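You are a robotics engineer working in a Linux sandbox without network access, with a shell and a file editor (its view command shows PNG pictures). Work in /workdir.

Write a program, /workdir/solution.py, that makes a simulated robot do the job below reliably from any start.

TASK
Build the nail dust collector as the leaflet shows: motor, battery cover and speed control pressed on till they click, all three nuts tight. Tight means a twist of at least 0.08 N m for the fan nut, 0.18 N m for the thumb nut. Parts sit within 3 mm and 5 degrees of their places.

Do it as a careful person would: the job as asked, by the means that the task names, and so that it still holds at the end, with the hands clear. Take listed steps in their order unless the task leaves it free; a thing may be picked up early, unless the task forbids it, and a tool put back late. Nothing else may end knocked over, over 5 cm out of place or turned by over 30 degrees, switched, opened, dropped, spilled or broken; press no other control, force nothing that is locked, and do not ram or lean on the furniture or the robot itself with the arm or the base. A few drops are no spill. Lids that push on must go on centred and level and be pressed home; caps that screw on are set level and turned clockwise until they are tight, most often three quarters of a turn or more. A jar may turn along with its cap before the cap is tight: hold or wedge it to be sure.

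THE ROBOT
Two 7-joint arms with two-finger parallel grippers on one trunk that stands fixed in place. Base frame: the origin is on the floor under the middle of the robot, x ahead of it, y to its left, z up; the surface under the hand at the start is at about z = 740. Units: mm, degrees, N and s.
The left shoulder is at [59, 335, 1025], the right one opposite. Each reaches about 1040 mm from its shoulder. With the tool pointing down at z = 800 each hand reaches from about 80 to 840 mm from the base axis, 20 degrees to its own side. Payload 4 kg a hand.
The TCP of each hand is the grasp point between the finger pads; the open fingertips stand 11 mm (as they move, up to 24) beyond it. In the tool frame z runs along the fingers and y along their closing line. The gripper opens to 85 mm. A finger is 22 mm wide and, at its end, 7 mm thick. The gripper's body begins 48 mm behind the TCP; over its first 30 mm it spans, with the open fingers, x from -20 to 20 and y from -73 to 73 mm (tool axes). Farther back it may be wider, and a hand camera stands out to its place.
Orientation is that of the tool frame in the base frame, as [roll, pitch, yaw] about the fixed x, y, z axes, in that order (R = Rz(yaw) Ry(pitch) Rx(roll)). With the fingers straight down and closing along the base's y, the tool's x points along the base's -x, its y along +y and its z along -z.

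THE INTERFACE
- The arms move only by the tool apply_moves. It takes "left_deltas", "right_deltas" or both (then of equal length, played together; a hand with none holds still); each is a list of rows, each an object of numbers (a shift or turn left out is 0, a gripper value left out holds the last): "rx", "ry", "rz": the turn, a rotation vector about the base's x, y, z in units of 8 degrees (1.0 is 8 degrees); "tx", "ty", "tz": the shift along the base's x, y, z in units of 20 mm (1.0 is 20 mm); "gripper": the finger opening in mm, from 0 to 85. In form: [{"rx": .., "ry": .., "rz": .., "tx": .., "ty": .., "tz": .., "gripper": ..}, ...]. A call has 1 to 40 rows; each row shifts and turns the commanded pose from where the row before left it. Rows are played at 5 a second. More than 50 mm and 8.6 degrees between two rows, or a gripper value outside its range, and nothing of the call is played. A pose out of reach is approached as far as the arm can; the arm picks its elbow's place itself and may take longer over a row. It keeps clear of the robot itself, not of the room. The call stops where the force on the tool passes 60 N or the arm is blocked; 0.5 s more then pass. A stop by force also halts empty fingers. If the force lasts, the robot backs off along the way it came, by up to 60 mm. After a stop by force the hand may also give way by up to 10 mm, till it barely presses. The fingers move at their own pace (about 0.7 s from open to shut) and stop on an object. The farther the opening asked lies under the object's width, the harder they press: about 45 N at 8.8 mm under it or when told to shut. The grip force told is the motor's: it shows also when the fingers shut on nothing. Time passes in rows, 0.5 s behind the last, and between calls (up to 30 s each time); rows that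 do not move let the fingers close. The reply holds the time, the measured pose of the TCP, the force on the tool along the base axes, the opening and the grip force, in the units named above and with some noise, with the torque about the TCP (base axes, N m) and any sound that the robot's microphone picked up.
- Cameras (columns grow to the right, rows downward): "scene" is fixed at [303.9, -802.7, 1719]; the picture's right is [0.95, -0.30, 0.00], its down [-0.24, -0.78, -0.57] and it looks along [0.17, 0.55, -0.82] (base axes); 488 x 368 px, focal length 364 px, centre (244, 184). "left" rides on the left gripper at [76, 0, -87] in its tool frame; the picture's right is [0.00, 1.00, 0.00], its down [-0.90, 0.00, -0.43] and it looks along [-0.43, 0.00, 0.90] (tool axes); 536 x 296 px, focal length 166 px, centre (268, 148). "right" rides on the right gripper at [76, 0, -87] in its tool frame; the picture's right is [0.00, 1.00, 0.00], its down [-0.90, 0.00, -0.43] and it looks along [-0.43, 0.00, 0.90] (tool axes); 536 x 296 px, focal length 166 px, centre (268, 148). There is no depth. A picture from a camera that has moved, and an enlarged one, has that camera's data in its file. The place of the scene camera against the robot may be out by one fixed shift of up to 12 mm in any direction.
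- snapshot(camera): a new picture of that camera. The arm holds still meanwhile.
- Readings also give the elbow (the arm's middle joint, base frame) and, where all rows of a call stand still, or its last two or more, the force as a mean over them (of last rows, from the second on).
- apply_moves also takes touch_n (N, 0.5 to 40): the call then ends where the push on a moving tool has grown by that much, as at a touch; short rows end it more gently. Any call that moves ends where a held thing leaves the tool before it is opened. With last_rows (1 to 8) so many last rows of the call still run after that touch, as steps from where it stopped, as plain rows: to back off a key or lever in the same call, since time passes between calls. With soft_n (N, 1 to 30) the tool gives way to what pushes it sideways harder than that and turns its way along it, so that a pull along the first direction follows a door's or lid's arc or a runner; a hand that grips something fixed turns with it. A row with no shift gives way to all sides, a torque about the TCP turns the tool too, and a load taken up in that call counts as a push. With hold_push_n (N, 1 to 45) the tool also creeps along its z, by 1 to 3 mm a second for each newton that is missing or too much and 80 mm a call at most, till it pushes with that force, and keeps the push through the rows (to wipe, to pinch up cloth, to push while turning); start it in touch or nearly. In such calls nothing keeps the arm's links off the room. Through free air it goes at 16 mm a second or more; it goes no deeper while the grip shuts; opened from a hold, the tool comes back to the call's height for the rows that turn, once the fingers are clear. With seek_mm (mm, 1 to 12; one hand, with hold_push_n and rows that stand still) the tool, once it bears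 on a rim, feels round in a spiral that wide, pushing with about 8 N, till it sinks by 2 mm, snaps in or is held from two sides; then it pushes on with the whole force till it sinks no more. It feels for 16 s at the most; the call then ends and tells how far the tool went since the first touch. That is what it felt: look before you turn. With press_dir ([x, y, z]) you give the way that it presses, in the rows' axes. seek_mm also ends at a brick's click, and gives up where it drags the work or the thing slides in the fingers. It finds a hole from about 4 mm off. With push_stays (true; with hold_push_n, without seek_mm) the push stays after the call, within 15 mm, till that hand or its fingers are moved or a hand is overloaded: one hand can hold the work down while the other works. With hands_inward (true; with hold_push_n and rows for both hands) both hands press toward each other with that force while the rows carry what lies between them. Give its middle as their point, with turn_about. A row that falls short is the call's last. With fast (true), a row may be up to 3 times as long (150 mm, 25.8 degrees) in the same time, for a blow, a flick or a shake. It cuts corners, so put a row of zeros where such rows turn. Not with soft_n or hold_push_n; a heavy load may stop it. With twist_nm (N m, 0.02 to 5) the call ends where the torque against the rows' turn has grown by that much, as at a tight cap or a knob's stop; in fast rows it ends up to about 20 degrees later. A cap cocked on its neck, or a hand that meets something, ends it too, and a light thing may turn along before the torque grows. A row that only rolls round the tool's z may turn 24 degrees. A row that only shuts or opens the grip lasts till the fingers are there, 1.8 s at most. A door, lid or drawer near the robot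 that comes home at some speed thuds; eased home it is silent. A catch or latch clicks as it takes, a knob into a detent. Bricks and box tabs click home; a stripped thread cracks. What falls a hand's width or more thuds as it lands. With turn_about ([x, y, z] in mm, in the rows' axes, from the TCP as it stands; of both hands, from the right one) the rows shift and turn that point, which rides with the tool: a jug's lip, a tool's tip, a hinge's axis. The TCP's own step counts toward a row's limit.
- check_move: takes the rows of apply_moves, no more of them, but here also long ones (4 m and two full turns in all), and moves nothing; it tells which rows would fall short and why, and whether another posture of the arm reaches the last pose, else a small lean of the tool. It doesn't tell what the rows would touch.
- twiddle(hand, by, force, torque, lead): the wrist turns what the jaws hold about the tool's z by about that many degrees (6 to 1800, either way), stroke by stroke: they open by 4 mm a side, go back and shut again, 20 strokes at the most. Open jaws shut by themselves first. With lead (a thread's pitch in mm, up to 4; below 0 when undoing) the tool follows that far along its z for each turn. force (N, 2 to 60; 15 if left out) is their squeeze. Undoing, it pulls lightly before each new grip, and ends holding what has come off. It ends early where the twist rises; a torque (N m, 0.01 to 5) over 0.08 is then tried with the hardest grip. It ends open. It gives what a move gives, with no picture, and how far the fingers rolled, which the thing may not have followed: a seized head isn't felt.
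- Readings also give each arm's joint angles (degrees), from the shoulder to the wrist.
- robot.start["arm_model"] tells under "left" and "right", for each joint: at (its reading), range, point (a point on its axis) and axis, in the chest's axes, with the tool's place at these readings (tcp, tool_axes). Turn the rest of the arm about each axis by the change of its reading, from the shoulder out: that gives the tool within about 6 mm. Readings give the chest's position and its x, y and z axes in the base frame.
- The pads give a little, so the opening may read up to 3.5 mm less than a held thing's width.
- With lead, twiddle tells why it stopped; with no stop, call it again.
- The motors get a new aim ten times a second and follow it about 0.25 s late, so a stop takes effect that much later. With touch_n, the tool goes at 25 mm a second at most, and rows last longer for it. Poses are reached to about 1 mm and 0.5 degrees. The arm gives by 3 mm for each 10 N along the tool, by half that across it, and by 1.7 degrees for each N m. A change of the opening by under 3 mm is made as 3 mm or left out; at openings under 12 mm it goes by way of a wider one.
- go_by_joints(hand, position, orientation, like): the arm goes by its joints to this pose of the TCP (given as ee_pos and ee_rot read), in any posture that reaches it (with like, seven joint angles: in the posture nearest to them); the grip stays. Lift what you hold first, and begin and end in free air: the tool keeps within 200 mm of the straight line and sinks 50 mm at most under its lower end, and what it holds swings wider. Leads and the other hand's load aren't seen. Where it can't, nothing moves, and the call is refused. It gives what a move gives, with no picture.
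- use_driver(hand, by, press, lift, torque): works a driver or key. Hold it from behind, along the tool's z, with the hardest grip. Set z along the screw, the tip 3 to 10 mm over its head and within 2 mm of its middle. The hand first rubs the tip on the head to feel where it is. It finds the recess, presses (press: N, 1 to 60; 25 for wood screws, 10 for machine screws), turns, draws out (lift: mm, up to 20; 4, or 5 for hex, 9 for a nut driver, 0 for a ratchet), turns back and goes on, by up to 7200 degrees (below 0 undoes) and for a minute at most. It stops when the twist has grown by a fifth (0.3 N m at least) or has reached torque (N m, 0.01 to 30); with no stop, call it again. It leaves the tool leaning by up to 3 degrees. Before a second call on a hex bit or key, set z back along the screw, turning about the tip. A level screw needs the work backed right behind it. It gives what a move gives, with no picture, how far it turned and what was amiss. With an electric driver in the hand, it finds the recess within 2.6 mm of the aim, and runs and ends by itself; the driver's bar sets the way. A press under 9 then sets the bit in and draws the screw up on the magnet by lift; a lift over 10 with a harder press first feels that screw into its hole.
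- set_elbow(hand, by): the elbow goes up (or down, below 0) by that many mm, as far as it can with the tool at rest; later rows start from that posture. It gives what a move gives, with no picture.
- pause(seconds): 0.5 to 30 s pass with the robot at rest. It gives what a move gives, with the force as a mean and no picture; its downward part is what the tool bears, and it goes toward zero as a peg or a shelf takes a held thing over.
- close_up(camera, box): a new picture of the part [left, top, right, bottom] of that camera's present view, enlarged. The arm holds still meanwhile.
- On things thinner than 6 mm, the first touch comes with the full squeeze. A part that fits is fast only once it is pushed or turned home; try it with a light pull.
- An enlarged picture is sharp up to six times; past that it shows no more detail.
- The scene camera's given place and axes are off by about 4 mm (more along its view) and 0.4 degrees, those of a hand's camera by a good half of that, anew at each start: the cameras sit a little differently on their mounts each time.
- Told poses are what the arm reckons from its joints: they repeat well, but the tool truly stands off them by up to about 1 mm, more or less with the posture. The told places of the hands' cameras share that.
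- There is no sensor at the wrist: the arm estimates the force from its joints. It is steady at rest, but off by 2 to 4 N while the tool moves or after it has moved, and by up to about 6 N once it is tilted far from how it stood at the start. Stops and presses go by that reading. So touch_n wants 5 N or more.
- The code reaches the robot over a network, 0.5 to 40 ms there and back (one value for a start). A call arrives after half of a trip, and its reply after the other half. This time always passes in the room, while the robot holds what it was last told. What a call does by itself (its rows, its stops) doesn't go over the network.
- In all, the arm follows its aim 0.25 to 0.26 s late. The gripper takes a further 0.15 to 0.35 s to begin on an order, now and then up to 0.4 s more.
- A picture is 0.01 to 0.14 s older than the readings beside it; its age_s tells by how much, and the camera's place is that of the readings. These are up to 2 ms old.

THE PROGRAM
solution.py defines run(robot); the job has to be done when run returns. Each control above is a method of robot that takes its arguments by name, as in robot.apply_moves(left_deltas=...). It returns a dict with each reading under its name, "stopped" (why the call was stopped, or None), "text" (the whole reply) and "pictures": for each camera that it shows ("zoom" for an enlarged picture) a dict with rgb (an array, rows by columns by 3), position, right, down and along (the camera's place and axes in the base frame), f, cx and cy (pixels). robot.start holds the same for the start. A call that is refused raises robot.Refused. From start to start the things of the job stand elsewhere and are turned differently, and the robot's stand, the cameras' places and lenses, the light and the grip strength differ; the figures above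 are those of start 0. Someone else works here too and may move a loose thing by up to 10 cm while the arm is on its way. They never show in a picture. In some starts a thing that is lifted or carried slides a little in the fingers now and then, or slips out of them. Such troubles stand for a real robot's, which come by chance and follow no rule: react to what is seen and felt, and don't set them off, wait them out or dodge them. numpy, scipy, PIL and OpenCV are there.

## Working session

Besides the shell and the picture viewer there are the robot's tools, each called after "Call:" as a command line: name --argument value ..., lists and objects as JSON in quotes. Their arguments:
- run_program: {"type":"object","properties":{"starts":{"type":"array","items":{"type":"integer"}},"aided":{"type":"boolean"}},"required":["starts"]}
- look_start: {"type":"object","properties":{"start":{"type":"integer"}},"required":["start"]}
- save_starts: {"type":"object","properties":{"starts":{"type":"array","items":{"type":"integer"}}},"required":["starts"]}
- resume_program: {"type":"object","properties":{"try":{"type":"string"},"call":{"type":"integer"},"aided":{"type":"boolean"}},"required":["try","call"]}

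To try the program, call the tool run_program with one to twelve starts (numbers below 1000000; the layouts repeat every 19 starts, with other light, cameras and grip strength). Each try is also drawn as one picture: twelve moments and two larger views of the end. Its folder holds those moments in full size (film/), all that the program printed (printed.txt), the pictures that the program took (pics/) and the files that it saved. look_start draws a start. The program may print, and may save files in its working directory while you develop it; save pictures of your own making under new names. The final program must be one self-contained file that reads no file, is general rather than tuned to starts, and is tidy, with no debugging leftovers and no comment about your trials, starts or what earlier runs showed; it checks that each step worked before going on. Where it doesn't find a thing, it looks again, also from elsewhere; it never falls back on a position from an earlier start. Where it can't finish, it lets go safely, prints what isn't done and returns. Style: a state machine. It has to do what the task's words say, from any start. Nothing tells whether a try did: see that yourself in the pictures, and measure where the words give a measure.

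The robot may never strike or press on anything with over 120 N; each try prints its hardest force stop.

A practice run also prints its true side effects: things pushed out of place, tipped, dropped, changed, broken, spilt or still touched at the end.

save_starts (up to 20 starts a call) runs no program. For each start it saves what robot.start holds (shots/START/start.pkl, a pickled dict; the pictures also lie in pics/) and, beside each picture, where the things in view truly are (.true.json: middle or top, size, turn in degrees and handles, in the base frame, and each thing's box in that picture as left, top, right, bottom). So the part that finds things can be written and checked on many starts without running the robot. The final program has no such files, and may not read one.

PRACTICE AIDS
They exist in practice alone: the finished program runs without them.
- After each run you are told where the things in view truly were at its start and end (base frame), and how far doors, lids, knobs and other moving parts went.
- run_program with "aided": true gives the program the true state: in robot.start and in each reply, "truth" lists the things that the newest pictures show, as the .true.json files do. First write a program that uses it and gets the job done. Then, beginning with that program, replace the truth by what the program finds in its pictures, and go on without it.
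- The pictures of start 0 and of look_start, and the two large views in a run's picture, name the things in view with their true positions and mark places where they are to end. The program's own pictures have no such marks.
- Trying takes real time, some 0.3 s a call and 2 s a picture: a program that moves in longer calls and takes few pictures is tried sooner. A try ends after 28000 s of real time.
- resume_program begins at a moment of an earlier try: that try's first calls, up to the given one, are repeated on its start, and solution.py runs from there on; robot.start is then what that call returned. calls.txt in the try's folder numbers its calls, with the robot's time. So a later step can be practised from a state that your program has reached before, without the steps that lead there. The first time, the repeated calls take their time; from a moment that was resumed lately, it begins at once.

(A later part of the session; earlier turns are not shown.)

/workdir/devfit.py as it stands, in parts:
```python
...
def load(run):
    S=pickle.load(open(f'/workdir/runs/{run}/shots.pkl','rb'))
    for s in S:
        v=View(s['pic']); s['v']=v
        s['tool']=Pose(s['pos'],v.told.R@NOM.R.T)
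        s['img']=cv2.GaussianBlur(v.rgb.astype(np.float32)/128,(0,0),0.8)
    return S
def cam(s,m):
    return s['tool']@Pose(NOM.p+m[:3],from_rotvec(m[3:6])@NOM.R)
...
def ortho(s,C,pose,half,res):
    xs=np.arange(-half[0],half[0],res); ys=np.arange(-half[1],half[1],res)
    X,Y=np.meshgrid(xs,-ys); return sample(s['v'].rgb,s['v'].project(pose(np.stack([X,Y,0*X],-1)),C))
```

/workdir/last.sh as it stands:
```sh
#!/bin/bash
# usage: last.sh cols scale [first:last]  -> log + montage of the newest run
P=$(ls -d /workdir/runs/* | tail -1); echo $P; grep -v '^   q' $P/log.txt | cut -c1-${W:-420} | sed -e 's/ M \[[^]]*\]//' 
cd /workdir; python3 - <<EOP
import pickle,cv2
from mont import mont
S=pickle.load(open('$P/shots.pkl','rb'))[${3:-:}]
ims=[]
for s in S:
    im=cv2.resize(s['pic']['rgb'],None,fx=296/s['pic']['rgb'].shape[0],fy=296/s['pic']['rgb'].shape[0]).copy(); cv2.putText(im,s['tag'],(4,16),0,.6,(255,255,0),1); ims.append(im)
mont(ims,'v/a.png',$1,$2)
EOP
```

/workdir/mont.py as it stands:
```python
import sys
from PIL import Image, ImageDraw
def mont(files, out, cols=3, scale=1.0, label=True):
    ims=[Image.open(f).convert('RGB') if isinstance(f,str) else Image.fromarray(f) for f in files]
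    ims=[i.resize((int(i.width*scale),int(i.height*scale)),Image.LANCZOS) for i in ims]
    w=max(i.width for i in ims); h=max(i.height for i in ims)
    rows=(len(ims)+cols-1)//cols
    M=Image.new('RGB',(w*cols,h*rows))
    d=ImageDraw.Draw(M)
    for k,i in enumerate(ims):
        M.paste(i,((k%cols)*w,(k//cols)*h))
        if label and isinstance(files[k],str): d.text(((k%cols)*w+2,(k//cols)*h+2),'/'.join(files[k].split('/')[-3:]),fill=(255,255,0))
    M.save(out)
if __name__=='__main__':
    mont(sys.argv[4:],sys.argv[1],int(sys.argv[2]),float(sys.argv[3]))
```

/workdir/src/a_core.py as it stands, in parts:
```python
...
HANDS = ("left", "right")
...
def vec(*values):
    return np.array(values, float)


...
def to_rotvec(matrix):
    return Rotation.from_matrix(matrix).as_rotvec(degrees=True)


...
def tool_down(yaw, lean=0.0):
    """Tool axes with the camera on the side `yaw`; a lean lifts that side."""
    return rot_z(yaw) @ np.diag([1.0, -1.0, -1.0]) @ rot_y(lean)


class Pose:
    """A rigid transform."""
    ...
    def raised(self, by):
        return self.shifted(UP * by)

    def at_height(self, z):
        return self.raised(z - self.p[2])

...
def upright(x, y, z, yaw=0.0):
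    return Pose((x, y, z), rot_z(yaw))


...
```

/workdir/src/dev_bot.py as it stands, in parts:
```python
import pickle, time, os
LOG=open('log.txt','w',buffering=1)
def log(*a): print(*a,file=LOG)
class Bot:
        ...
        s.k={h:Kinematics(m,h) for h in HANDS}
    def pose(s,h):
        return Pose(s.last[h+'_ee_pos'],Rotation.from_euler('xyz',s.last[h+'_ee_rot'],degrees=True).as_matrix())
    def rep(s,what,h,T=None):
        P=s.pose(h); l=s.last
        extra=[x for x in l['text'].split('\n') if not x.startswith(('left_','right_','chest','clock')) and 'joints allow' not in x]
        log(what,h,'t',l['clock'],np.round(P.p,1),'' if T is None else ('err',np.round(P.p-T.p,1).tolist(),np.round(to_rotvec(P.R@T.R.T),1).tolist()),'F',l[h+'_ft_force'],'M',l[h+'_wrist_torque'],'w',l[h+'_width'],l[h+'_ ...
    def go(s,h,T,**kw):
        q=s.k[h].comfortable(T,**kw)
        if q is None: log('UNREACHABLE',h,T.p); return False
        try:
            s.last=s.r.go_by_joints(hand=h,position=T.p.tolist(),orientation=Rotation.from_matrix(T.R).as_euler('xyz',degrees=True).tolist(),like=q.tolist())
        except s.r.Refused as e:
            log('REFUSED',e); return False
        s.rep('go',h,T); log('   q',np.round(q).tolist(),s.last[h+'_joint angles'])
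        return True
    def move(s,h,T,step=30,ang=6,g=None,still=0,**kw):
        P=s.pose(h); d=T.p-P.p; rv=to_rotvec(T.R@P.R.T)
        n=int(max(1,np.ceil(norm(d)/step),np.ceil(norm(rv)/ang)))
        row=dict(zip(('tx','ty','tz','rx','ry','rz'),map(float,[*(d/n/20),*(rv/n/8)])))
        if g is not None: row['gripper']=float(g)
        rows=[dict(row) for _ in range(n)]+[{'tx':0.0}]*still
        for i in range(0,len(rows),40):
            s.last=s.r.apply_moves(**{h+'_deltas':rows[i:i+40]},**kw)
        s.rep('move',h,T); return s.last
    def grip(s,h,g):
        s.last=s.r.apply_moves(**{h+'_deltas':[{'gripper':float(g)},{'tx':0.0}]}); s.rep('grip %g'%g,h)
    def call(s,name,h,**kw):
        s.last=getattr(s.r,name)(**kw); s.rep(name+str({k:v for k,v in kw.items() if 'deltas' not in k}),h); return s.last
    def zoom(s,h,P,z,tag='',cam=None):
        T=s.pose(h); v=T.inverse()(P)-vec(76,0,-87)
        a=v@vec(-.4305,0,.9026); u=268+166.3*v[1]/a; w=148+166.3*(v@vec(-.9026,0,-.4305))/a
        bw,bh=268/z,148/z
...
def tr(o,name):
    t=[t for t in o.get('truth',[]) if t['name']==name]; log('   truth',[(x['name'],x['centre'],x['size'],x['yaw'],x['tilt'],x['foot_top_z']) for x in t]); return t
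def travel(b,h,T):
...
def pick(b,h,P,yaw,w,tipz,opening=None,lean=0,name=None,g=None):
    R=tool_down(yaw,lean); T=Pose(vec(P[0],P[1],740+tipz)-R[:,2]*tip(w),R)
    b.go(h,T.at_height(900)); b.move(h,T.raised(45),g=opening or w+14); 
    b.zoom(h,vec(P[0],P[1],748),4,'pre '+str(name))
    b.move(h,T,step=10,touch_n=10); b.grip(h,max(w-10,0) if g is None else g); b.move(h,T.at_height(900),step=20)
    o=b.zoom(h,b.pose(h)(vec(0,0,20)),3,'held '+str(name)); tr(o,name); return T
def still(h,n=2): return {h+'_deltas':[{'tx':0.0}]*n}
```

View /workdir/v/a.png

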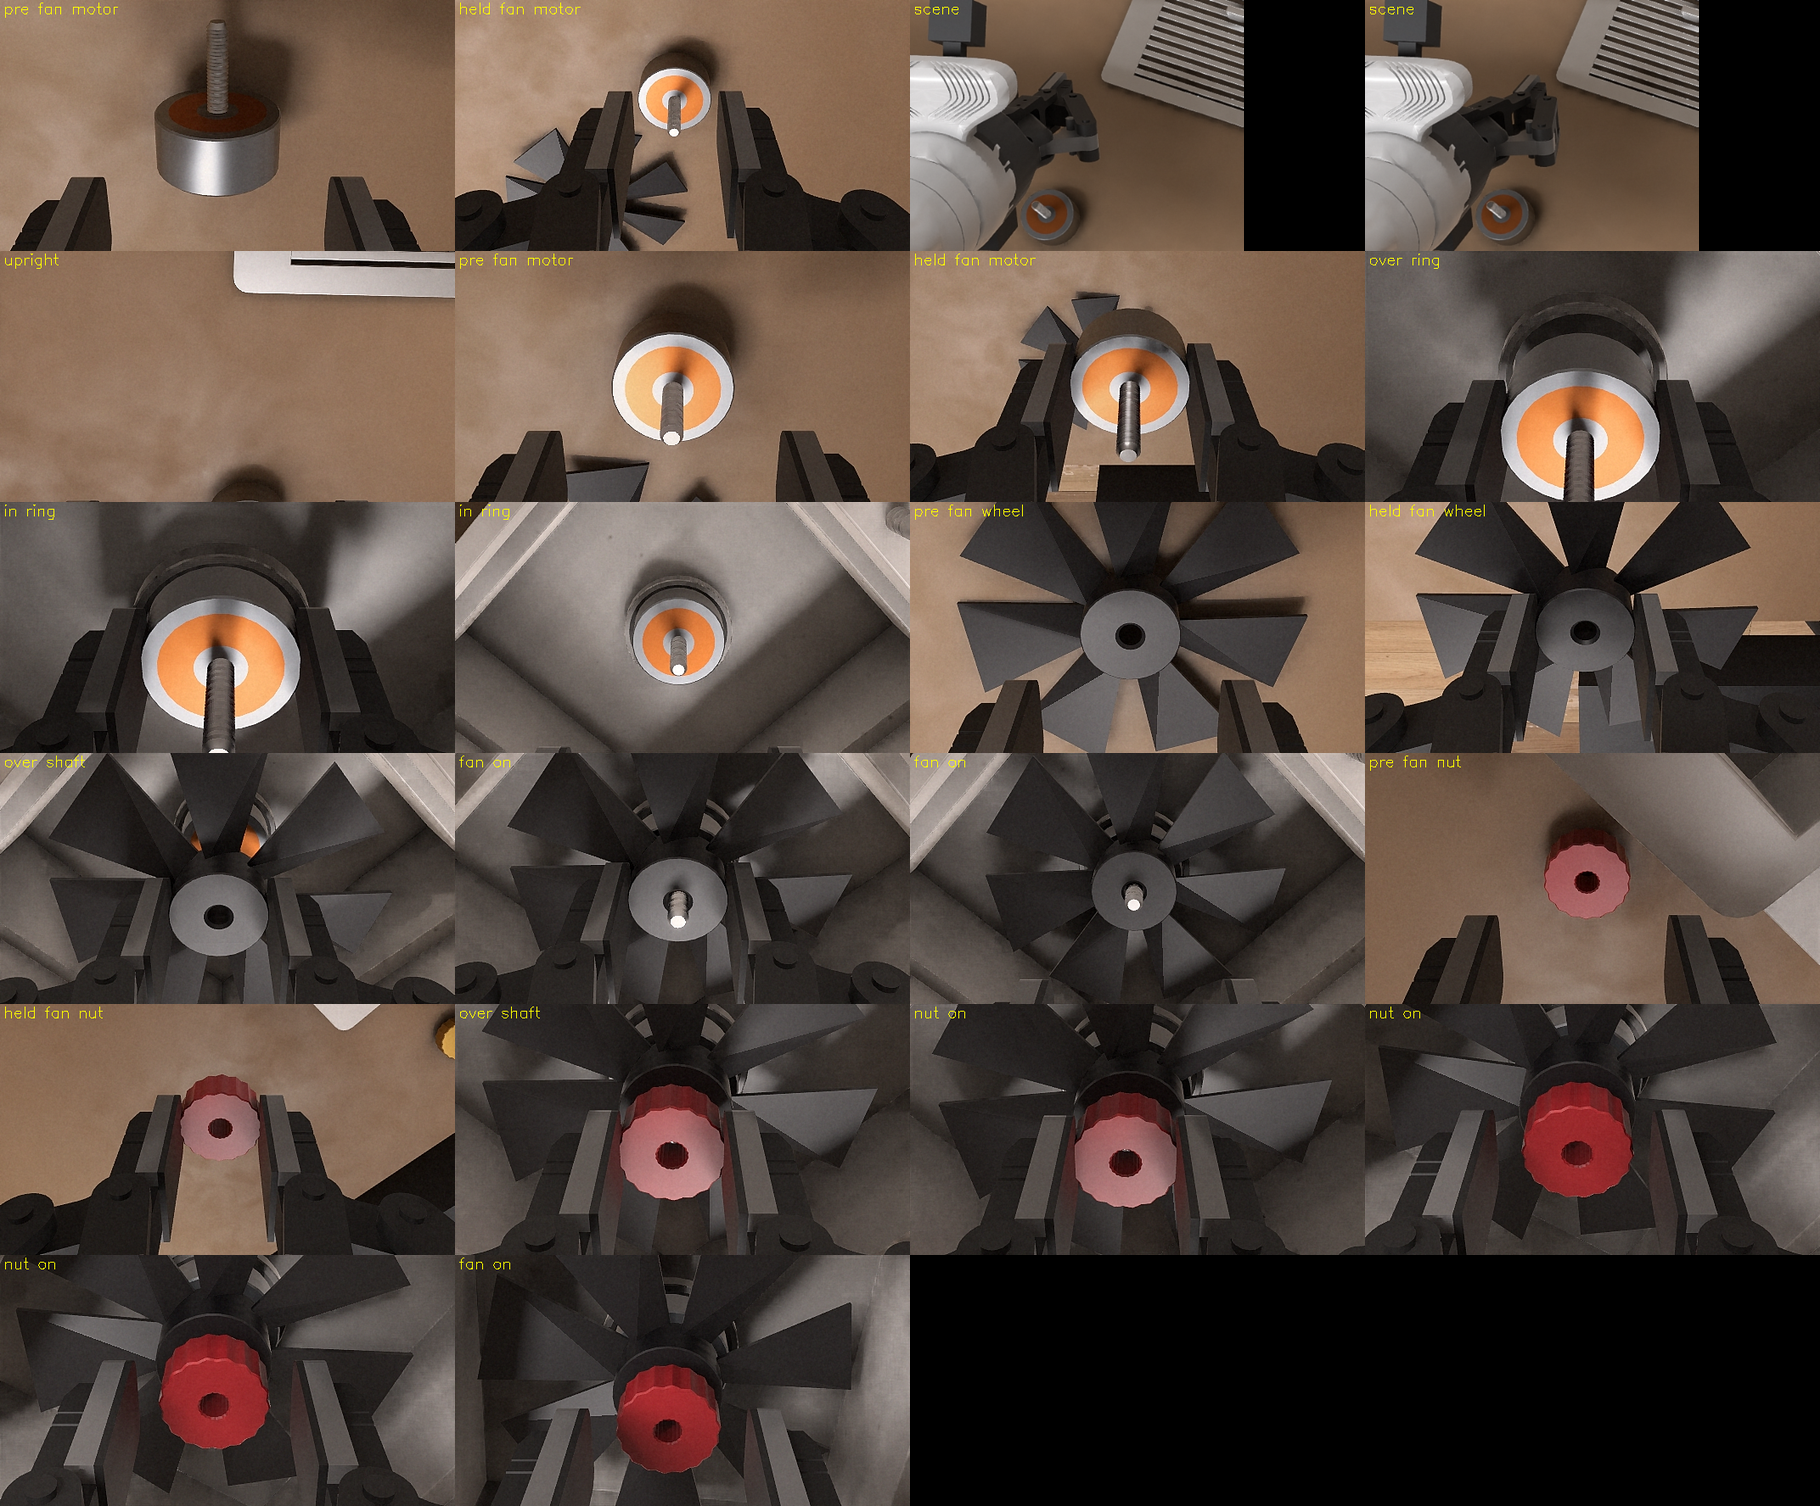

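```bash
cd /workdir; sed -n 20,32p runs/007_start2/calls.txt | tr '\n' ';'; python3 - <<'EOF'
s=open('src/dev_bot.py').read()
s=s.replace("""        log(what,h,'t',l['clock'],np.round(P.p,1),'' if T is None else ('err',np.round(P.p-T.p,1).tolist(),np.round(to_rotvec(P.R@T.R.T),1).tolist()),'F',l[h+'_ft_force'],'M',l[h+'_wrist_torque'],'w',l[h+'_width'],l[h+'_finger_force'],l['stopped'] or '',extra or '')""",
"""        extra=[x.replace('; the commanded pose now lies on the row\\'s line, as far along as the tool got','').replace('; the commanded pose is now the measured one','').replace('the force on the tool changed by as much as was asked','TOUCH') for x in extra]
        log(what,h[0],'t%.0f/%.0f'%(l['clock'],time.time()-T0),np.round(P.p,1),'' if T is None else 'e'+str(np.round(P.p-T.p,1)),'F',*l[h+'_ft_force'],'Mz',l[h+'_wrist_torque'][2],'w',l[h+'_width'],l[h+'_finger_force'],*extra)""")
s=s.replace("LOG=open","T0=time.time()\nLOG=open")
s=s.replace("log('   truth',[(x['name'],x['centre'],x['size'],x['yaw'],x['tilt'],x['foot_top_z']) for x in t])","log('   truth',*[(x['name'],x['centre'],x['yaw'],x['tilt'],x['foot_top_z']) for x in t])")
open('src/dev_bot.py','w').write(s)
EOF
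cat > t1.py <<'EOF'
def run(robot):
    b=Bot(robot)
    H=vec(490,84,740); h='left'
    A=b.pose(h)
    b.move(h,A.at_height(770),step=3,touch_n=6)
    for i in range(9):
        b.call('apply_moves',h,left_deltas=[{'tz':-0.1},{'tz':0},{'tz':0}])
        if 'sound' in b.last['text'] or b.last[h+'_ft_force'][2]>48: break
    log(b.last['text'])
    tr(b.zoom(h,H+vec(0,0,10),4,'in ring'),'fan motor')
    b.grip(h,44); b.move(h,A.at_height(880)); tr(b.zoom(h,H+vec(0,0,10),4,'in ring'),'fan motor')
EOF
cat src/a_core.py src/dev_bot.py t1.py > solution.py
```

```text
20 39.9 s apply_moves;21 39.9 s close_up;22 42.2 s apply_moves;23 43.7 s apply_moves;24 45.6 s apply_moves;25 45.7 s close_up;26 48.4 s go_by_joints;27 49.7 s apply_moves;28 49.7 s close_up;29 51.5 s apply_moves;30 52.5 s pause;31 61.4 s apply_moves;32 61.4 s close_up;
```

Call:
resume_program --try "007_start2" --call 27 --aided true

```text
start 2: the program ran to its end; ended at 65 s after 14 calls; force stops 0; side effects: none; picture: runs/008_start2/film.png
truly, at the start (base frame, mm): fan wheel middle [317.0, 454.0, 748.0], turned 98.0 degrees; battery middle [618.0, 143.0, 772.0], turned 164.0 degrees; battery middle [490.0, -115.0, 772.0], turned -91.0 degrees; battery middle [614.0, -171.0, 772.0], turned 54.0 degrees; pleated filter middle [368.0, -154.0, 752.0], turned -103.0 degrees; pleated filter middle [325.0, -284.0, 752.0], turned -110.0 degrees; top grille middle [585.0, 348.0, 748.0], turned 89.0 degrees; wrist pad middle [550.0, -374.0, 755.0], turned 118.0 degrees; fan motor middle [454.0, 439.0, 758.0], turned 15.0 degrees; fan nut middle [410.0, 208.0, 746.0], turned -77.0 degrees; battery cover middle [430.0, -384.0, 756.0], turned -89.0 degrees; speed control middle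 [263.0, -38.0, 748.0], turned 142.0 degrees; thumb nut middle [288.0, 124.0, 746.0], turned -83.0 degrees; thumb nut middle [304.0, 37.0, 746.0], turned -141.0 degrees; collector housing middle [465.0, 49.0, 788.0], turned -90.0 degrees; battery rack middle [555.0, -160.0, 751.0], turned -90.0 degrees
truly, at the end (base frame, mm): fan wheel middle [317.0, 454.0, 748.0], turned 98.0 degrees; battery middle [618.0, 143.0, 772.0], turned 164.0 degrees; battery middle [490.0, -115.0, 772.0], turned -91.0 degrees; battery middle [614.0, -171.0, 772.0], turned 54.0 degrees; pleated filter middle [368.0, -154.0, 752.0], turned -103.0 degrees; pleated filter middle [325.0, -284.0, 752.0], turned -110.0 degrees; top grille middle [585.0, 348.0, 748.0], turned 89.0 degrees; wrist pad middle [550.0, -374.0, 755.0], turned 118.0 degrees; fan motor middle [490.0, 84.0, 769.0], turned 127.0 degrees; fan nut middle [410.0, 208.0, 746.0], turned -77.0 degrees; battery cover middle [430.0, -384.0, 756.0], turned -89.0 degrees; speed control middle [263.0, -38.0, 748.0], turned 142.0 degrees; thumb nut middle [288.0, 124.0, 746.0], turned -83.0 degrees; thumb nut middle [304.0, 37.0, 746.0], turned -141.0 degrees; collector housing middle [465.0, 49.0, 788.0], turned -90.0 degrees; battery rack middle [555.0, -160.0, 751.0], turned -90.0 degrees
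```

```bash
cd /workdir; ./last.sh 4 0.85 | grep -v -e '^left_' -e '^right_' -e '^chest'
```

```text
/workdir/runs/008_start2
move l t51/66 [490.2  84.4 778.4] e[ 0.1 -0.1  8.4] F 0.1 -1.6 1.3 Mz 0.15 w 35.6 41.9 stopped in row 6 (left hand): TOUCH
apply_moves{} l t52/68 [490.4  84.3 778.4]  F -0.6 -0.9 5.2 Mz 0.15 w 35.6 41.8
apply_moves{} l t54/70 [490.6  83.9 778.4]  F -0.6 -0.3 8.8 Mz 0.14 w 35.6 42.2
apply_moves{} l t55/73 [490.3  83.8 778.2]  F -1.3 -0.3 12.3 Mz 0.15 w 35.6 42.3
apply_moves{} l t56/76 [490.3  83.8 778.2]  F -2.4 0.4 16.1 Mz 0.15 w 35.6 41.9
apply_moves{} l t57/78 [490.3  83.8 778.2]  F -3.5 1.0 20.0 Mz 0.15 w 35.6 42.1
apply_moves{} l t58/81 [490.3  83.8 778.1]  F -4.6 1.8 23.7 Mz 0.14 w 35.6 42.1
apply_moves{} l t59/84 [490.3  83.8 778.1]  F -5.7 2.6 27.6 Mz 0.14 w 35.6 41.9
apply_moves{} l t60/86 [490.4  83.8 778. ]  F -6.9 3.2 31.4 Mz 0.16 w 35.6 42.4
apply_moves{} l t61/88 [490.4  83.7 778. ]  F -7.3 3.5 33.2 Mz 0.16 w 35.6 41.9
clock: 61.4
left joints allow a turn about the tool's z of: [210.0, -240.0]
   truth ('fan motor', [490.0, 84.0, 769.0], 128.0, 0, [747.0, 791.0])
grip 44 l t63/92 [490.4  83.9 777.1]  F 0.5 -0.5 0.1 Mz 0.1 w 44.4 0.1
move l t65/94 [489.5  85.1 862.8] e[ -0.6   0.6 -17.2] F -0.2 -1.1 0.4 Mz -0.08 w 44.4 0.0
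   truth ('fan motor', [490.0, 84.0, 769.0], 127.0, 0, [747.0, 791.0])
```

```bash
cd /workdir; cat > t1.py <<'EOF'
def run(robot):
    b=Bot(robot)
    H=vec(490,84,740); h='left'
    A=b.pose(h)
    b.move(h,A.at_height(770),step=3,touch_n=6)
    b.call('apply_moves',h,**still(h,8),hold_push_n=30)
    b.call('apply_moves',h,**still(h,10),hold_push_n=45)
    b.call('pause',h,seconds=0.5)
    tr(b.zoom(h,H+vec(0,0,10),4,'in ring'),'fan motor')
    b.call('apply_moves',h,left_deltas=[{'tz':-0.1}]*20,touch_n=40)
    b.call('pause',h,seconds=0.5)
    tr(b.zoom(h,H+vec(0,0,10),4,'in ring'),'fan motor')
    b.call('apply_moves',h,left_deltas=[{'tz':-0.1}]*10)
    b.call('pause',h,seconds=0.5)
    tr(b.zoom(h,H+vec(0,0,10),4,'in ring'),'fan motor')
    b.call('apply_moves',h,left_deltas=[{'tz':-0.1}]*10)
    b.call('pause',h,seconds=0.5)
    tr(b.zoom(h,H+vec(0,0,10),4,'in ring'),'fan motor')
EOF
cat src/a_core.py src/dev_bot.py t1.py > solution.py
python3 - <<'EOF'
from devfit import *
S=[s for s in load('006_start2') if s['tag']=='ring']
m=pickle.load(open('v/mount.pkl','rb'))
ims=[]
for z in (4,7,10):
  for s in S[:3]+S[3:4]:
    o=(490.75,84.8) if s['hand']=='right' else (489.94,84.6)
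    im=ortho(s,cam(s,m[s['hand']]),upright(*o,740+z),(30,30),.16)
    for r in (18.7,21.4): cv2.circle(im,(187*8+4,187*8+4),int(r/.16*8),(0,255,0),1,cv2.LINE_AA,3)
    ims.append(im)
mont(ims,'v/b.png',4)
EOF
```

```text
(no output)
```

Call:
resume_program --try "007_start2" --call 27 --aided true

```text
start 2: the program ran to its end; ended at 66 s after 14 calls; force stops 2, the hardest at 63 N; side effects: dc motor is still touched; picture: runs/009_start2/film.png
truly, at the start (base frame, mm): fan wheel middle [317.0, 454.0, 748.0], turned 98.0 degrees; battery middle [618.0, 143.0, 772.0], turned 164.0 degrees; battery middle [490.0, -115.0, 772.0], turned -91.0 degrees; battery middle [614.0, -171.0, 772.0], turned 54.0 degrees; pleated filter middle [368.0, -154.0, 752.0], turned -103.0 degrees; pleated filter middle [325.0, -284.0, 752.0], turned -110.0 degrees; top grille middle [585.0, 348.0, 748.0], turned 89.0 degrees; wrist pad middle [550.0, -374.0, 755.0], turned 118.0 degrees; fan motor middle [454.0, 439.0, 758.0], turned 15.0 degrees; fan nut middle [410.0, 208.0, 746.0], turned -77.0 degrees; battery cover middle [430.0, -384.0, 756.0], turned -89.0 degrees; speed control middle [263.0, -38.0, 748.0], turned 142.0 degrees; thumb nut middle [288.0, 124.0, 746.0], turned -83.0 degrees; thumb nut middle [304.0, 37.0, 746.0], turned -141.0 degrees; collector housing middle [465.0, 49.0, 788.0], turned -90.0 degrees; battery rack middle [555.0, -160.0, 751.0], turned -90.0 degrees
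truly, at the end (base frame, mm): battery middle [618.0, 143.0, 772.0], turned 164.0 degrees; battery middle [490.0, -115.0, 772.0], turned -91.0 degrees; battery middle [614.0, -171.0, 772.0], turned 54.0 degrees; pleated filter middle [368.0, -154.0, 752.0], turned -103.0 degrees; pleated filter middle [325.0, -284.0, 752.0], turned -110.0 degrees; top grille middle [585.0, 348.0, 748.0], turned 89.0 degrees; wrist pad middle [550.0, -374.0, 755.0], turned 118.0 degrees; fan motor middle [490.0, 85.0, 769.0], turned 127.0 degrees; fan nut middle [410.0, 208.0, 746.0], turned -77.0 degrees; battery cover middle [430.0, -384.0, 756.0], turned -89.0 degrees; speed control middle [263.0, -38.0, 748.0], turned 142.0 degrees; thumb nut middle [288.0, 124.0, 746.0], turned -83.0 degrees; thumb nut middle [304.0, 37.0, 746.0], turned -141.0 degrees; collector housing middle [465.0, 50.0, 788.0], turned -90.0 degrees; battery rack middle [555.0, -160.0, 751.0], turned -90.0 degrees; dust collector leaflet middle [796.0, 11.0, 873.0], turned -92.0 degrees
```

```bash
cd /workdir; ./last.sh 4 0.85
```

```text
/workdir/runs/009_start2
move l t51/6 [490.2  84.4 778.4] e[ 0.1 -0.1  8.4] F 0.1 -1.6 1.3 Mz 0.15 w 35.6 41.9 stopped in row 6 (left hand): TOUCH
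apply_moves{'hold_push_n': 30} l t54/12 [490.5  83.8 778.3]  F -6.0 2.4 29.1 Mz 0.18 w 35.6 42.5
apply_moves{'hold_push_n': 45} l t56/19 [490.5  83.9 776. ]  F -10.4 6.4 45.8 Mz 0.23 w 35.6 42.2 heard: snap
pause{'seconds': 0.5} l t57/22 [490.5  83.9 775.9]  F -10.3 6.4 45.6 Mz 0.22 w 35.6 42.1
   truth ('fan motor', [490.0, 84.0, 768.0], 127.0, 0, [746.0, 790.0])
apply_moves{'touch_n': 40} l t59/27 [490.8  84.2 777.1]  F -2.1 0.2 4.5 Mz 0.07 w 35.6 41.8 heard: pop stops so far: 1, the hardest at 62 N stopped in row 5 (left hand): the force on the tool passed its limit at 62 N (the readings are from after the stop)
pause{'seconds': 0.5} l t60/30 [490.8  84.2 777.1]  F -2.0 0.0 3.5 Mz 0.07 w 35.6 41.9 stops so far: 1, the hardest at 62 N
   truth ('fan motor', [490.0, 85.0, 769.0], 127.0, 0, [747.0, 791.0])
apply_moves{} l t62/37 [490.8  83.9 776. ]  F -11.1 6.1 39.3 Mz 0.09 w 35.6 41.4 stops so far: 1, the hardest at 62 N
pause{'seconds': 0.5} l t63/40 [490.8  83.9 776. ]  F -11.1 6.1 39.3 Mz 0.09 w 35.6 41.8 stops so far: 1, the hardest at 62 N
   truth ('fan motor', [490.0, 84.0, 769.0], 127.0, 0, [747.0, 791.0])
apply_moves{} l t65/45 [490.8  84.1 776.2]  F -3.4 1.4 5.2 Mz 0.07 w 35.6 41.9 stops so far: 2, the hardest at 63 N stopped in row 7 (left hand): the force on the tool passed its limit at 63 N (the readings are from after the stop)
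pause{'seconds': 0.5} l t66/47 [490.8  84.1 776.2]  F -3.3 1.3 5.3 Mz 0.07 w 35.6 41.7 stops so far: 2, the hardest at 63 N
   truth ('fan motor', [490.0, 85.0, 769.0], 127.0, 0, [747.0, 791.0])
```

View /workdir/v/b.png

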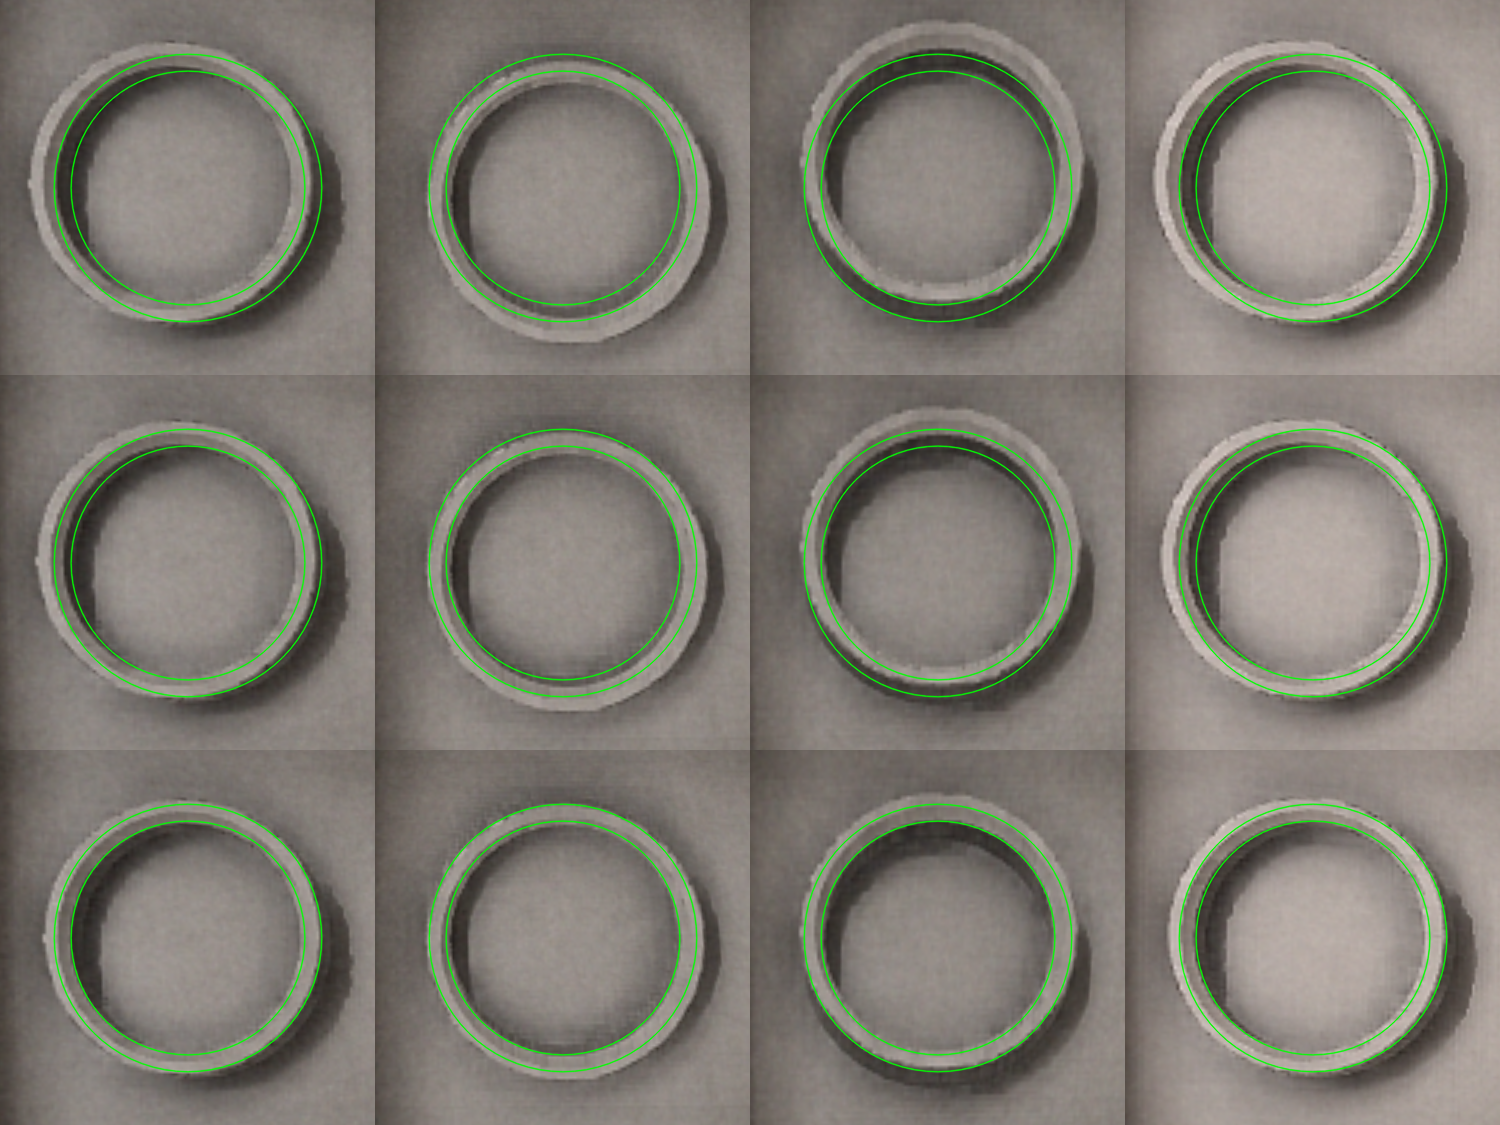

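```bash
cd /workdir
head -5 runs/009_start2/calls.txt; tail -15 runs/009_start2/calls.txt | head -5; python3 - <<'EOF'
s=open('src/dev_bot.py').read()
s=s.replace("""    def pose(s,h):""","""        s.cmd={h:s.pose(h) for h in HANDS}
    def pose(s,h):""",1)
s=s.replace("        s.rep('go',h,T);","        s.cmd[h]=T; s.rep('go',h,T);")
s=s.replace("P=s.pose(h); d=T.p-P.p","P=s.cmd[h]; d=T.p-P.p")
s=s.replace("        s.rep('move',h,T); return","""        s.cmd[h]=T; t=s.last['text']
        if "on the row's line" in t: s.cmd[h]=Pose(P.p+d*((s.pose(h).p-P.p)@d)/(d@d),T.R)
        elif 'now the measured' in t or 'out of reach' in t: s.cmd[h]=s.pose(h)
        s.rep('move',h,T); return""")
s=s.replace("s.last=getattr(s.r,name)(**kw);","s.last=getattr(s.r,name)(**kw)\n        if name=='twiddle': s.cmd[h]=s.pose(h)\n        if 'hold_push_n' in kw: s.cmd[h]=s.cmd[h].at_height(s.pose(h).p[2]-0.5*s.last[h+'_ft_force'][2])\n       ")
s=s.replace("b.move(h,T,step=10,touch_n=10)","b.move(h,T.raised(8));b.move(h,T,step=4,touch_n=10)")
open('src/dev_bot.py','w').write(s)
EOF
cat > t1.py <<'EOF'
def put(b,h,name,T,P,yaw,z0,z1,opening,press=0,off=(0,0)):
    A=Pose(vec(P[0]+off[0],P[1]+off[1],T.p[2]),tool_down(yaw))
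    b.go(h,A.at_height(920)); b.move(h,A.raised(z0),still=1); b.zoom(h,vec(P[0],P[1],740+z0),3,'over '+name)
    b.move(h,A.raised(z1-3),step=4,touch_n=8)
    if press:
        for f in (20,32,45):
            b.call('apply_moves',h,**still(h,6),hold_push_n=f)
            if 'heard' in b.last['text']: break
        b.call('apply_moves',h,**still(h,6),hold_push_n=4)
    if opening: 
        b.grip(h,opening); b.move(h,b.cmd[h].raised(50)); tr(b.zoom(h,vec(P[0],P[1],740+z1+10),3,'on '+name),name); b.move(h,b.cmd[h].at_height(900))
def run(robot):
    b=Bot(robot)
    import json
    TT={}
    for c in ('scene','right','left'):
        for t in json.load(open(f'/workdir/shots/2/pics/000_{c}.true.json'))['things']: TT[(t['name'],tuple(t['centre']))]=t
    def truth(n): return [t for t in TT.values() if t['name']==n]
    H=vec(490.2,84.3,740); h='left'
    b.cmd[h]=Pose(H,tool_down(-45))
    b.call('apply_moves',h,**still(h,6),hold_push_n=4)
    b.grip(h,44); b.move(h,b.cmd[h].at_height(880)); tr(b.zoom(h,H+vec(0,0,10),4,'in ring'),'fan motor')
    T=pick(b,h,truth('fan wheel')[0]['centre'],0,31,9,name='fan wheel')
    put(b,h,'fan wheel',T,H,-45,56,23,39)
    T=pick(b,h,truth('fan nut')[0]['centre'],-45,26,2,name='fan nut')
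    put(b,h,'fan nut',T,H,-45,56,44,0)
    for i in range(2):
        b.call('twiddle',h,hand=h,by=1800,force=15,torque=0.12,lead=1.0); o=b.zoom(h,H+vec(0,0,45),4,'nut on')
        for n in ('fan nut','fan wheel','fan motor','collector housing'): tr(o,n)
        if b.last['fingers rolled']<500: break
    b.move(h,b.cmd[h].at_height(900))
    b.go(h,Pose((350,450,1000),tool_down(0)))
    h='right'
    H=vec(*tr(o,'collector housing')[0]['centre'][:2],740)+vec(25.6,35.5,0)
    for k,t in enumerate(truth('battery')):
        T=pick(b,h,t['centre'],0 if t['centre'][1]>0 else 90,18,50,name='battery')
        put(b,h,'battery',T,H+vec(48-24*k,-124,0),0,54,0,26)
    t=truth('battery cover')[0]
    T=pick(b,h,t['centre'],t['yaw']+90,34,15,name='battery cover')
    put(b,h,'battery cover',T,H+vec(24,-124,0),0,80,41,40,press=1)
    T=pick(b,h,truth('speed control')[0]['centre'],0,25,3,name='speed control')
    put(b,h,'speed control',T,H+vec(-47,-124,0),0,58,41,33,press=1)
EOF
cat src/a_core.py src/dev_bot.py t1.py > solution.py
```

```text
1 6.2 s go_by_joints
2 14.8 s go_by_joints
3 15.9 s apply_moves
4 15.9 s close_up
5 18.3 s apply_moves
27 49.7 s apply_moves
28 51.4 s apply_moves
29 53.5 s apply_moves
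30 56.0 s apply_moves
31 57.0 s pause
```

Call:
resume_program --try "009_start2" --call 30 --aided true

```text
start 2: the program ran to its end; ended at 322 s after 123 calls; force stops 0; side effects: dc spinner is still touched; picture: runs/010_start2/film.png
truly, at the start (base frame, mm): fan wheel middle [317.0, 454.0, 748.0], turned 98.0 degrees; battery middle [618.0, 143.0, 772.0], turned 164.0 degrees; battery middle [490.0, -115.0, 772.0], turned -91.0 degrees; battery middle [614.0, -171.0, 772.0], turned 54.0 degrees; pleated filter middle [368.0, -154.0, 752.0], turned -103.0 degrees; pleated filter middle [325.0, -284.0, 752.0], turned -110.0 degrees; top grille middle [585.0, 348.0, 748.0], turned 89.0 degrees; wrist pad middle [550.0, -374.0, 755.0], turned 118.0 degrees; fan motor middle [454.0, 439.0, 758.0], turned 15.0 degrees; fan nut middle [410.0, 208.0, 746.0], turned -77.0 degrees; battery cover middle [430.0, -384.0, 756.0], turned -89.0 degrees; speed control middle [263.0, -38.0, 748.0], turned 142.0 degrees; thumb nut middle [288.0, 124.0, 746.0], turned -83.0 degrees; thumb nut middle [304.0, 37.0, 746.0], turned -141.0 degrees; collector housing middle [465.0, 49.0, 788.0], turned -90.0 degrees; battery rack middle [555.0, -160.0, 751.0], turned -90.0 degrees
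truly, at the end (base frame, mm): fan wheel middle [351.0, 449.0, 956.0], turned 109.0 degrees; battery middle [538.0, -39.0, 777.0], turned 164.0 degrees; battery middle [514.0, -40.0, 777.0], turned 180.0 degrees; pleated filter middle [368.0, -154.0, 752.0], turned -103.0 degrees; pleated filter middle [325.0, -284.0, 752.0], turned -110.0 degrees; top grille middle [585.0, 348.0, 748.0], turned 89.0 degrees; wrist pad middle [550.0, -374.0, 755.0], turned 118.0 degrees; fan motor middle [351.0, 449.0, 951.0], turned -177.0 degrees; battery cover middle [514.0, -39.0, 799.0], turned -90.0 degrees; speed control middle [443.0, -40.0, 790.0], turned 143.0 degrees; thumb nut middle [288.0, 124.0, 746.0], turned -83.0 degrees; thumb nut middle [304.0, 37.0, 746.0], turned -141.0 degrees; collector housing middle [465.0, 49.0, 788.0], turned -90.0 degrees; battery rack middle [555.0, -160.0, 751.0], turned -90.0 degrees; dust collector leaflet middle [796.0, 11.0, 873.0], turned -92.0 degrees
```

```bash
cd /workdir; ./last.sh 5 0.7 | grep -v -e '^go' | awk '!/^move/ || /stopped/ || /heard/ || /reach/'
```

```text
/workdir/runs/010_start2
apply_moves{'hold_push_n': 4} l t58/19 [490.5  83.7 775.8]  F 2.1 -1.5 4.0 Mz 0.22 w 35.6 41.7
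grip 44 l t60/21 [490.5  83.7 775.7]  F 0.4 -0.8 0.1 Mz 0.07 w 44.4 0.2
   truth ('fan motor', [490.0, 84.0, 768.0], 127.0, 0, [746.0, 790.0])
grip 21 l t68/31 [316.6 454.4 772.2]  F 0.5 0.1 1.3 Mz 0.16 w 30.8 43.0
   truth ('fan wheel', [318.0, 454.0, 877.0], 98.0, 0, [869.0, 886.0])
move l t78/48 [490.   84.3 796.2] e[-0.2  0.   4.1] F -0.7 -0.6 0.5 Mz 0.22 w 30.8 42.5 stopped in row 9 (left hand): TOUCH
grip 39 l t79/50 [490.   84.3 796.2]  F -0.5 -0.6 0.2 Mz 0.22 w 39.6 0.1
   truth ('fan wheel', [490.0, 84.0, 773.0], 53.0, 0, [764.0, 781.0])
move l t86/59 [409.9 208.  769.9] e[-0.1  0.   4.4] F -0.9 0.7 1.5 Mz -0.03 w 39.6 0.1 stopped in row 2 (left hand): TOUCH
grip 16 l t88/61 [409.9 207.9 770.5]  F 0.4 -0.4 2.6 Mz 0.04 w 25.2 42.7
   truth ('fan nut', [410.0, 208.0, 876.0], -76.0, 0, [870.0, 881.0])
move l t94/73 [490.   84.6 818. ] e[-0.2  0.3 11.5] F -0.5 -0.5 0.6 Mz 0.14 w 25.2 42.1 stopped in row 4 (left hand): TOUCH
twiddle{'hand': 'left', 'by': 1800, 'force': 15, 'torque': 0.12, 'lead': 1.0} l t157/189 [489.8  84.4 816.7]  F -0.6 -1.9 -0.1 Mz 0.05 w 37.6 0.1 fingers rolled: 910.0 strokes: 6
   truth ('fan nut', [490.0, 84.0, 791.0], 96.0, 0, [785.0, 796.0])
   truth ('fan wheel', [490.0, 84.0, 773.0], 53.0, 0, [764.0, 781.0])
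   truth ('fan motor', [490.0, 84.0, 768.0], 127.0, 0, [746.0, 790.0])
   truth ('collector housing', [465.0, 49.0, 788.0], -90.0, 0, [740.0, 837.0])
twiddle{'hand': 'left', 'by': 1800, 'force': 15, 'torque': 0.12, 'lead': 1.0} l t197/256 [488.9  84.5 816.7]  F 0.0 -0.7 0.0 Mz 0.01 w 24.0 52.1 heard: pop fingers rolled: 360.0 strokes: 4 stopped: it has come off its thread and is still held
   truth ('fan nut', [490.0, 85.0, 790.0], 101.0, 0, [784.0, 796.0])
   truth ('fan wheel', [490.0, 84.0, 773.0], 53.0, 0, [764.0, 781.0])
   truth ('fan motor', [490.0, 84.0, 768.0], 127.0, 0, [746.0, 790.0])
   truth ('collector housing', [465.0, 49.0, 788.0], -90.0, 0, [740.0, 837.0])
   truth ('collector housing', [465.0, 49.0, 788.0], -90.0, 0, [740.0, 837.0])
UNREACHABLE right [618. 143. 900.]
move r t207/282 [613.8 133.8 858.6] e[-4.2 -9.2 -0.3] F -0.8 -0.5 1.5 Mz -0.05 w 32.0 0.0 right hand out of reach, approached as far as the arm can: row 23 (row 23: joint 4 at its end (1 is at the shoulder); short by 11.0 mm and 0.0 degrees)
grip 8 r t211/294 [617.7 141.8 814.3]  F -0.3 -1.1 1.9 Mz -0.07 w 18.0 41.5
move r t212/298 [617.  141.3 822.6] e[ -1.   -1.7 -77.4] F -1.1 0.0 -0.8 Mz 0.02 w 18.0 41.5 right hand out of reach, approached as far as the arm can: row 1 (row 1: joint 4 at its end (1 is at the shoulder); short by 9.0 mm and 0.0 degrees)
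   truth ('battery', [618.0, 142.0, 781.0], 164.0, 1, [748.0, 814.0]) ('battery', [490.0, -115.0, 772.0], -91.0, 0, [740.0, 805.0]) ('battery', [614.0, -171.0, 772.0], 54.0, 0, [740.0, 805.0])
move r t221/327 [538.6 -39.3 819.3] e[0.  0.2 8.4] F -0.4 0.0 2.3 Mz 0.03 w 18.0 41.3 stopped in row 15 (right hand): TOUCH
grip 26 r t222/330 [538.6 -39.3 819.2]  F 0.0 0.3 1.7 Mz 0.03 w 26.4 0.1
   truth ('battery', [538.0, -39.0, 777.0], 164.0, 0, [745.0, 810.0]) ('battery', [490.0, -115.0, 772.0], -91.0, 0, [740.0, 805.0]) ('battery', [614.0, -171.0, 772.0], 54.0, 0, [740.0, 805.0])
grip 8 r t234/361 [ 489.7 -115.5  814. ]  F -1.3 -0.3 2.9 Mz 0.0 w 18.0 48.6
   truth ('battery', [538.0, -39.0, 777.0], 164.0, 0, [745.0, 810.0]) ('battery', [489.0, -115.0, 859.0], -91.0, 1, [826.0, 891.0]) ('battery', [614.0, -171.0, 772.0], 54.0, 0, [740.0, 805.0])
move r t246/394 [514.5 -39.3 818.7] e[-0.1  0.2  7.8] F -0.7 -0.1 2.6 Mz 0.11 w 18.0 48.9 stopped in row 15 (right hand): TOUCH
grip 26 r t247/397 [514.5 -39.3 818.7]  F -0.6 0.0 2.3 Mz 0.12 w 26.4 0.1
   truth ('battery', [538.0, -39.0, 777.0], 164.0, 0, [745.0, 810.0]) ('battery', [514.0, -40.0, 777.0], 179.0, 0, [745.0, 810.0]) ('battery', [614.0, -171.0, 772.0], 54.0, 0, [740.0, 805.0])
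grip 8 r t259/429 [ 614.1 -170.8  813.3]  F 0.7 0.6 2.1 Mz 0.23 w 17.6 39.2
   truth ('battery', [538.0, -39.0, 777.0], 164.0, 0, [745.0, 810.0]) ('battery', [514.0, -40.0, 777.0], 179.0, 0, [745.0, 810.0]) ('battery', [614.0, -172.0, 859.0], 54.0, 1, [827.0, 892.0])
move r t271/467 [490.9 -39.7 820.7] e[ 0.3 -0.2  9.8] F -0.7 -0.9 1.6 Mz 0.12 w 17.6 39.0 stopped in row 15 (right hand): TOUCH
grip 26 r t272/471 [490.9 -39.7 820.7]  F -1.0 -1.0 1.7 Mz 0.11 w 26.4 0.1
   truth ('battery', [538.0, -39.0, 777.0], 164.0, 0, [745.0, 810.0]) ('battery', [514.0, -40.0, 777.0], 179.0, 0, [745.0, 810.0]) ('battery', [490.0, -40.0, 777.0], -34.0, 0, [745.0, 810.0])
grip 24 r t282/492 [ 429.9 -383.8  777.6]  F -0.5 -1.3 1.4 Mz 0.0 w 34.4 45.0
   truth ('battery cover', [430.0, -383.0, 880.0], -89.0, 0, [863.0, 896.0])
move r t291/512 [514.7 -38.6 825.1] e[0.1 0.9 9.3] F -0.2 -1.3 0.9 Mz -0.18 w 34.4 45.5 stopped in row 11 (right hand): TOUCH
apply_moves{'hold_push_n': 20} r t293/516 [514.8 -38.9 820.6]  F -5.0 -5.0 19.9 Mz 0.03 w 34.4 45.5
apply_moves{'hold_push_n': 32} r t294/520 [514.  -39.1 819.6]  F -8.7 -6.4 31.6 Mz 0.13 w 34.4 45.6 heard: snap
apply_moves{'hold_push_n': 4} r t296/524 [514.  -39.1 819.7]  F -1.0 -1.0 4.8 Mz 0.14 w 34.4 45.2
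grip 40 r t298/527 [514.  -39.1 819.6]  F 0.5 0.1 0.4 Mz 0.07 w 40.4 0.0
   truth ('battery cover', [514.0, -39.0, 799.0], -90.0, 0, [782.0, 815.0])
grip 15 r t306/543 [263.3 -38.3 766.8]  F -0.3 1.0 2.5 Mz -0.07 w 24.8 43.1
   truth ('speed control', [262.0, -39.0, 882.0], 142.0, 0, [874.0, 890.0])
move r t314/559 [444.1 -39.  810.1] e[0.5 0.5 5.6] F -1.0 -1.1 1.9 Mz 0.02 w 24.8 42.7 stopped in row 5 (right hand): TOUCH
apply_moves{'hold_push_n': 20} r t315/563 [444.1 -39.  809.8]  F -2.8 -3.0 18.8 Mz 0.1 w 24.8 43.4
apply_moves{'hold_push_n': 32} r t317/567 [443.9 -39.4 808.1]  F -6.3 -4.6 30.1 Mz -0.07 w 24.8 43.1 heard: snap
apply_moves{'hold_push_n': 4} r t319/572 [444.  -39.4 808.1]  F 2.5 1.7 3.8 Mz -0.02 w 24.8 43.0
grip 33 r t320/574 [443.3 -39.4 806.9]  F -0.3 0.1 2.4 Mz 0.02 w 33.6 0.0
   truth ('speed control', [443.0, -40.0, 790.0], 143.0, 0, [782.0, 798.0])
```

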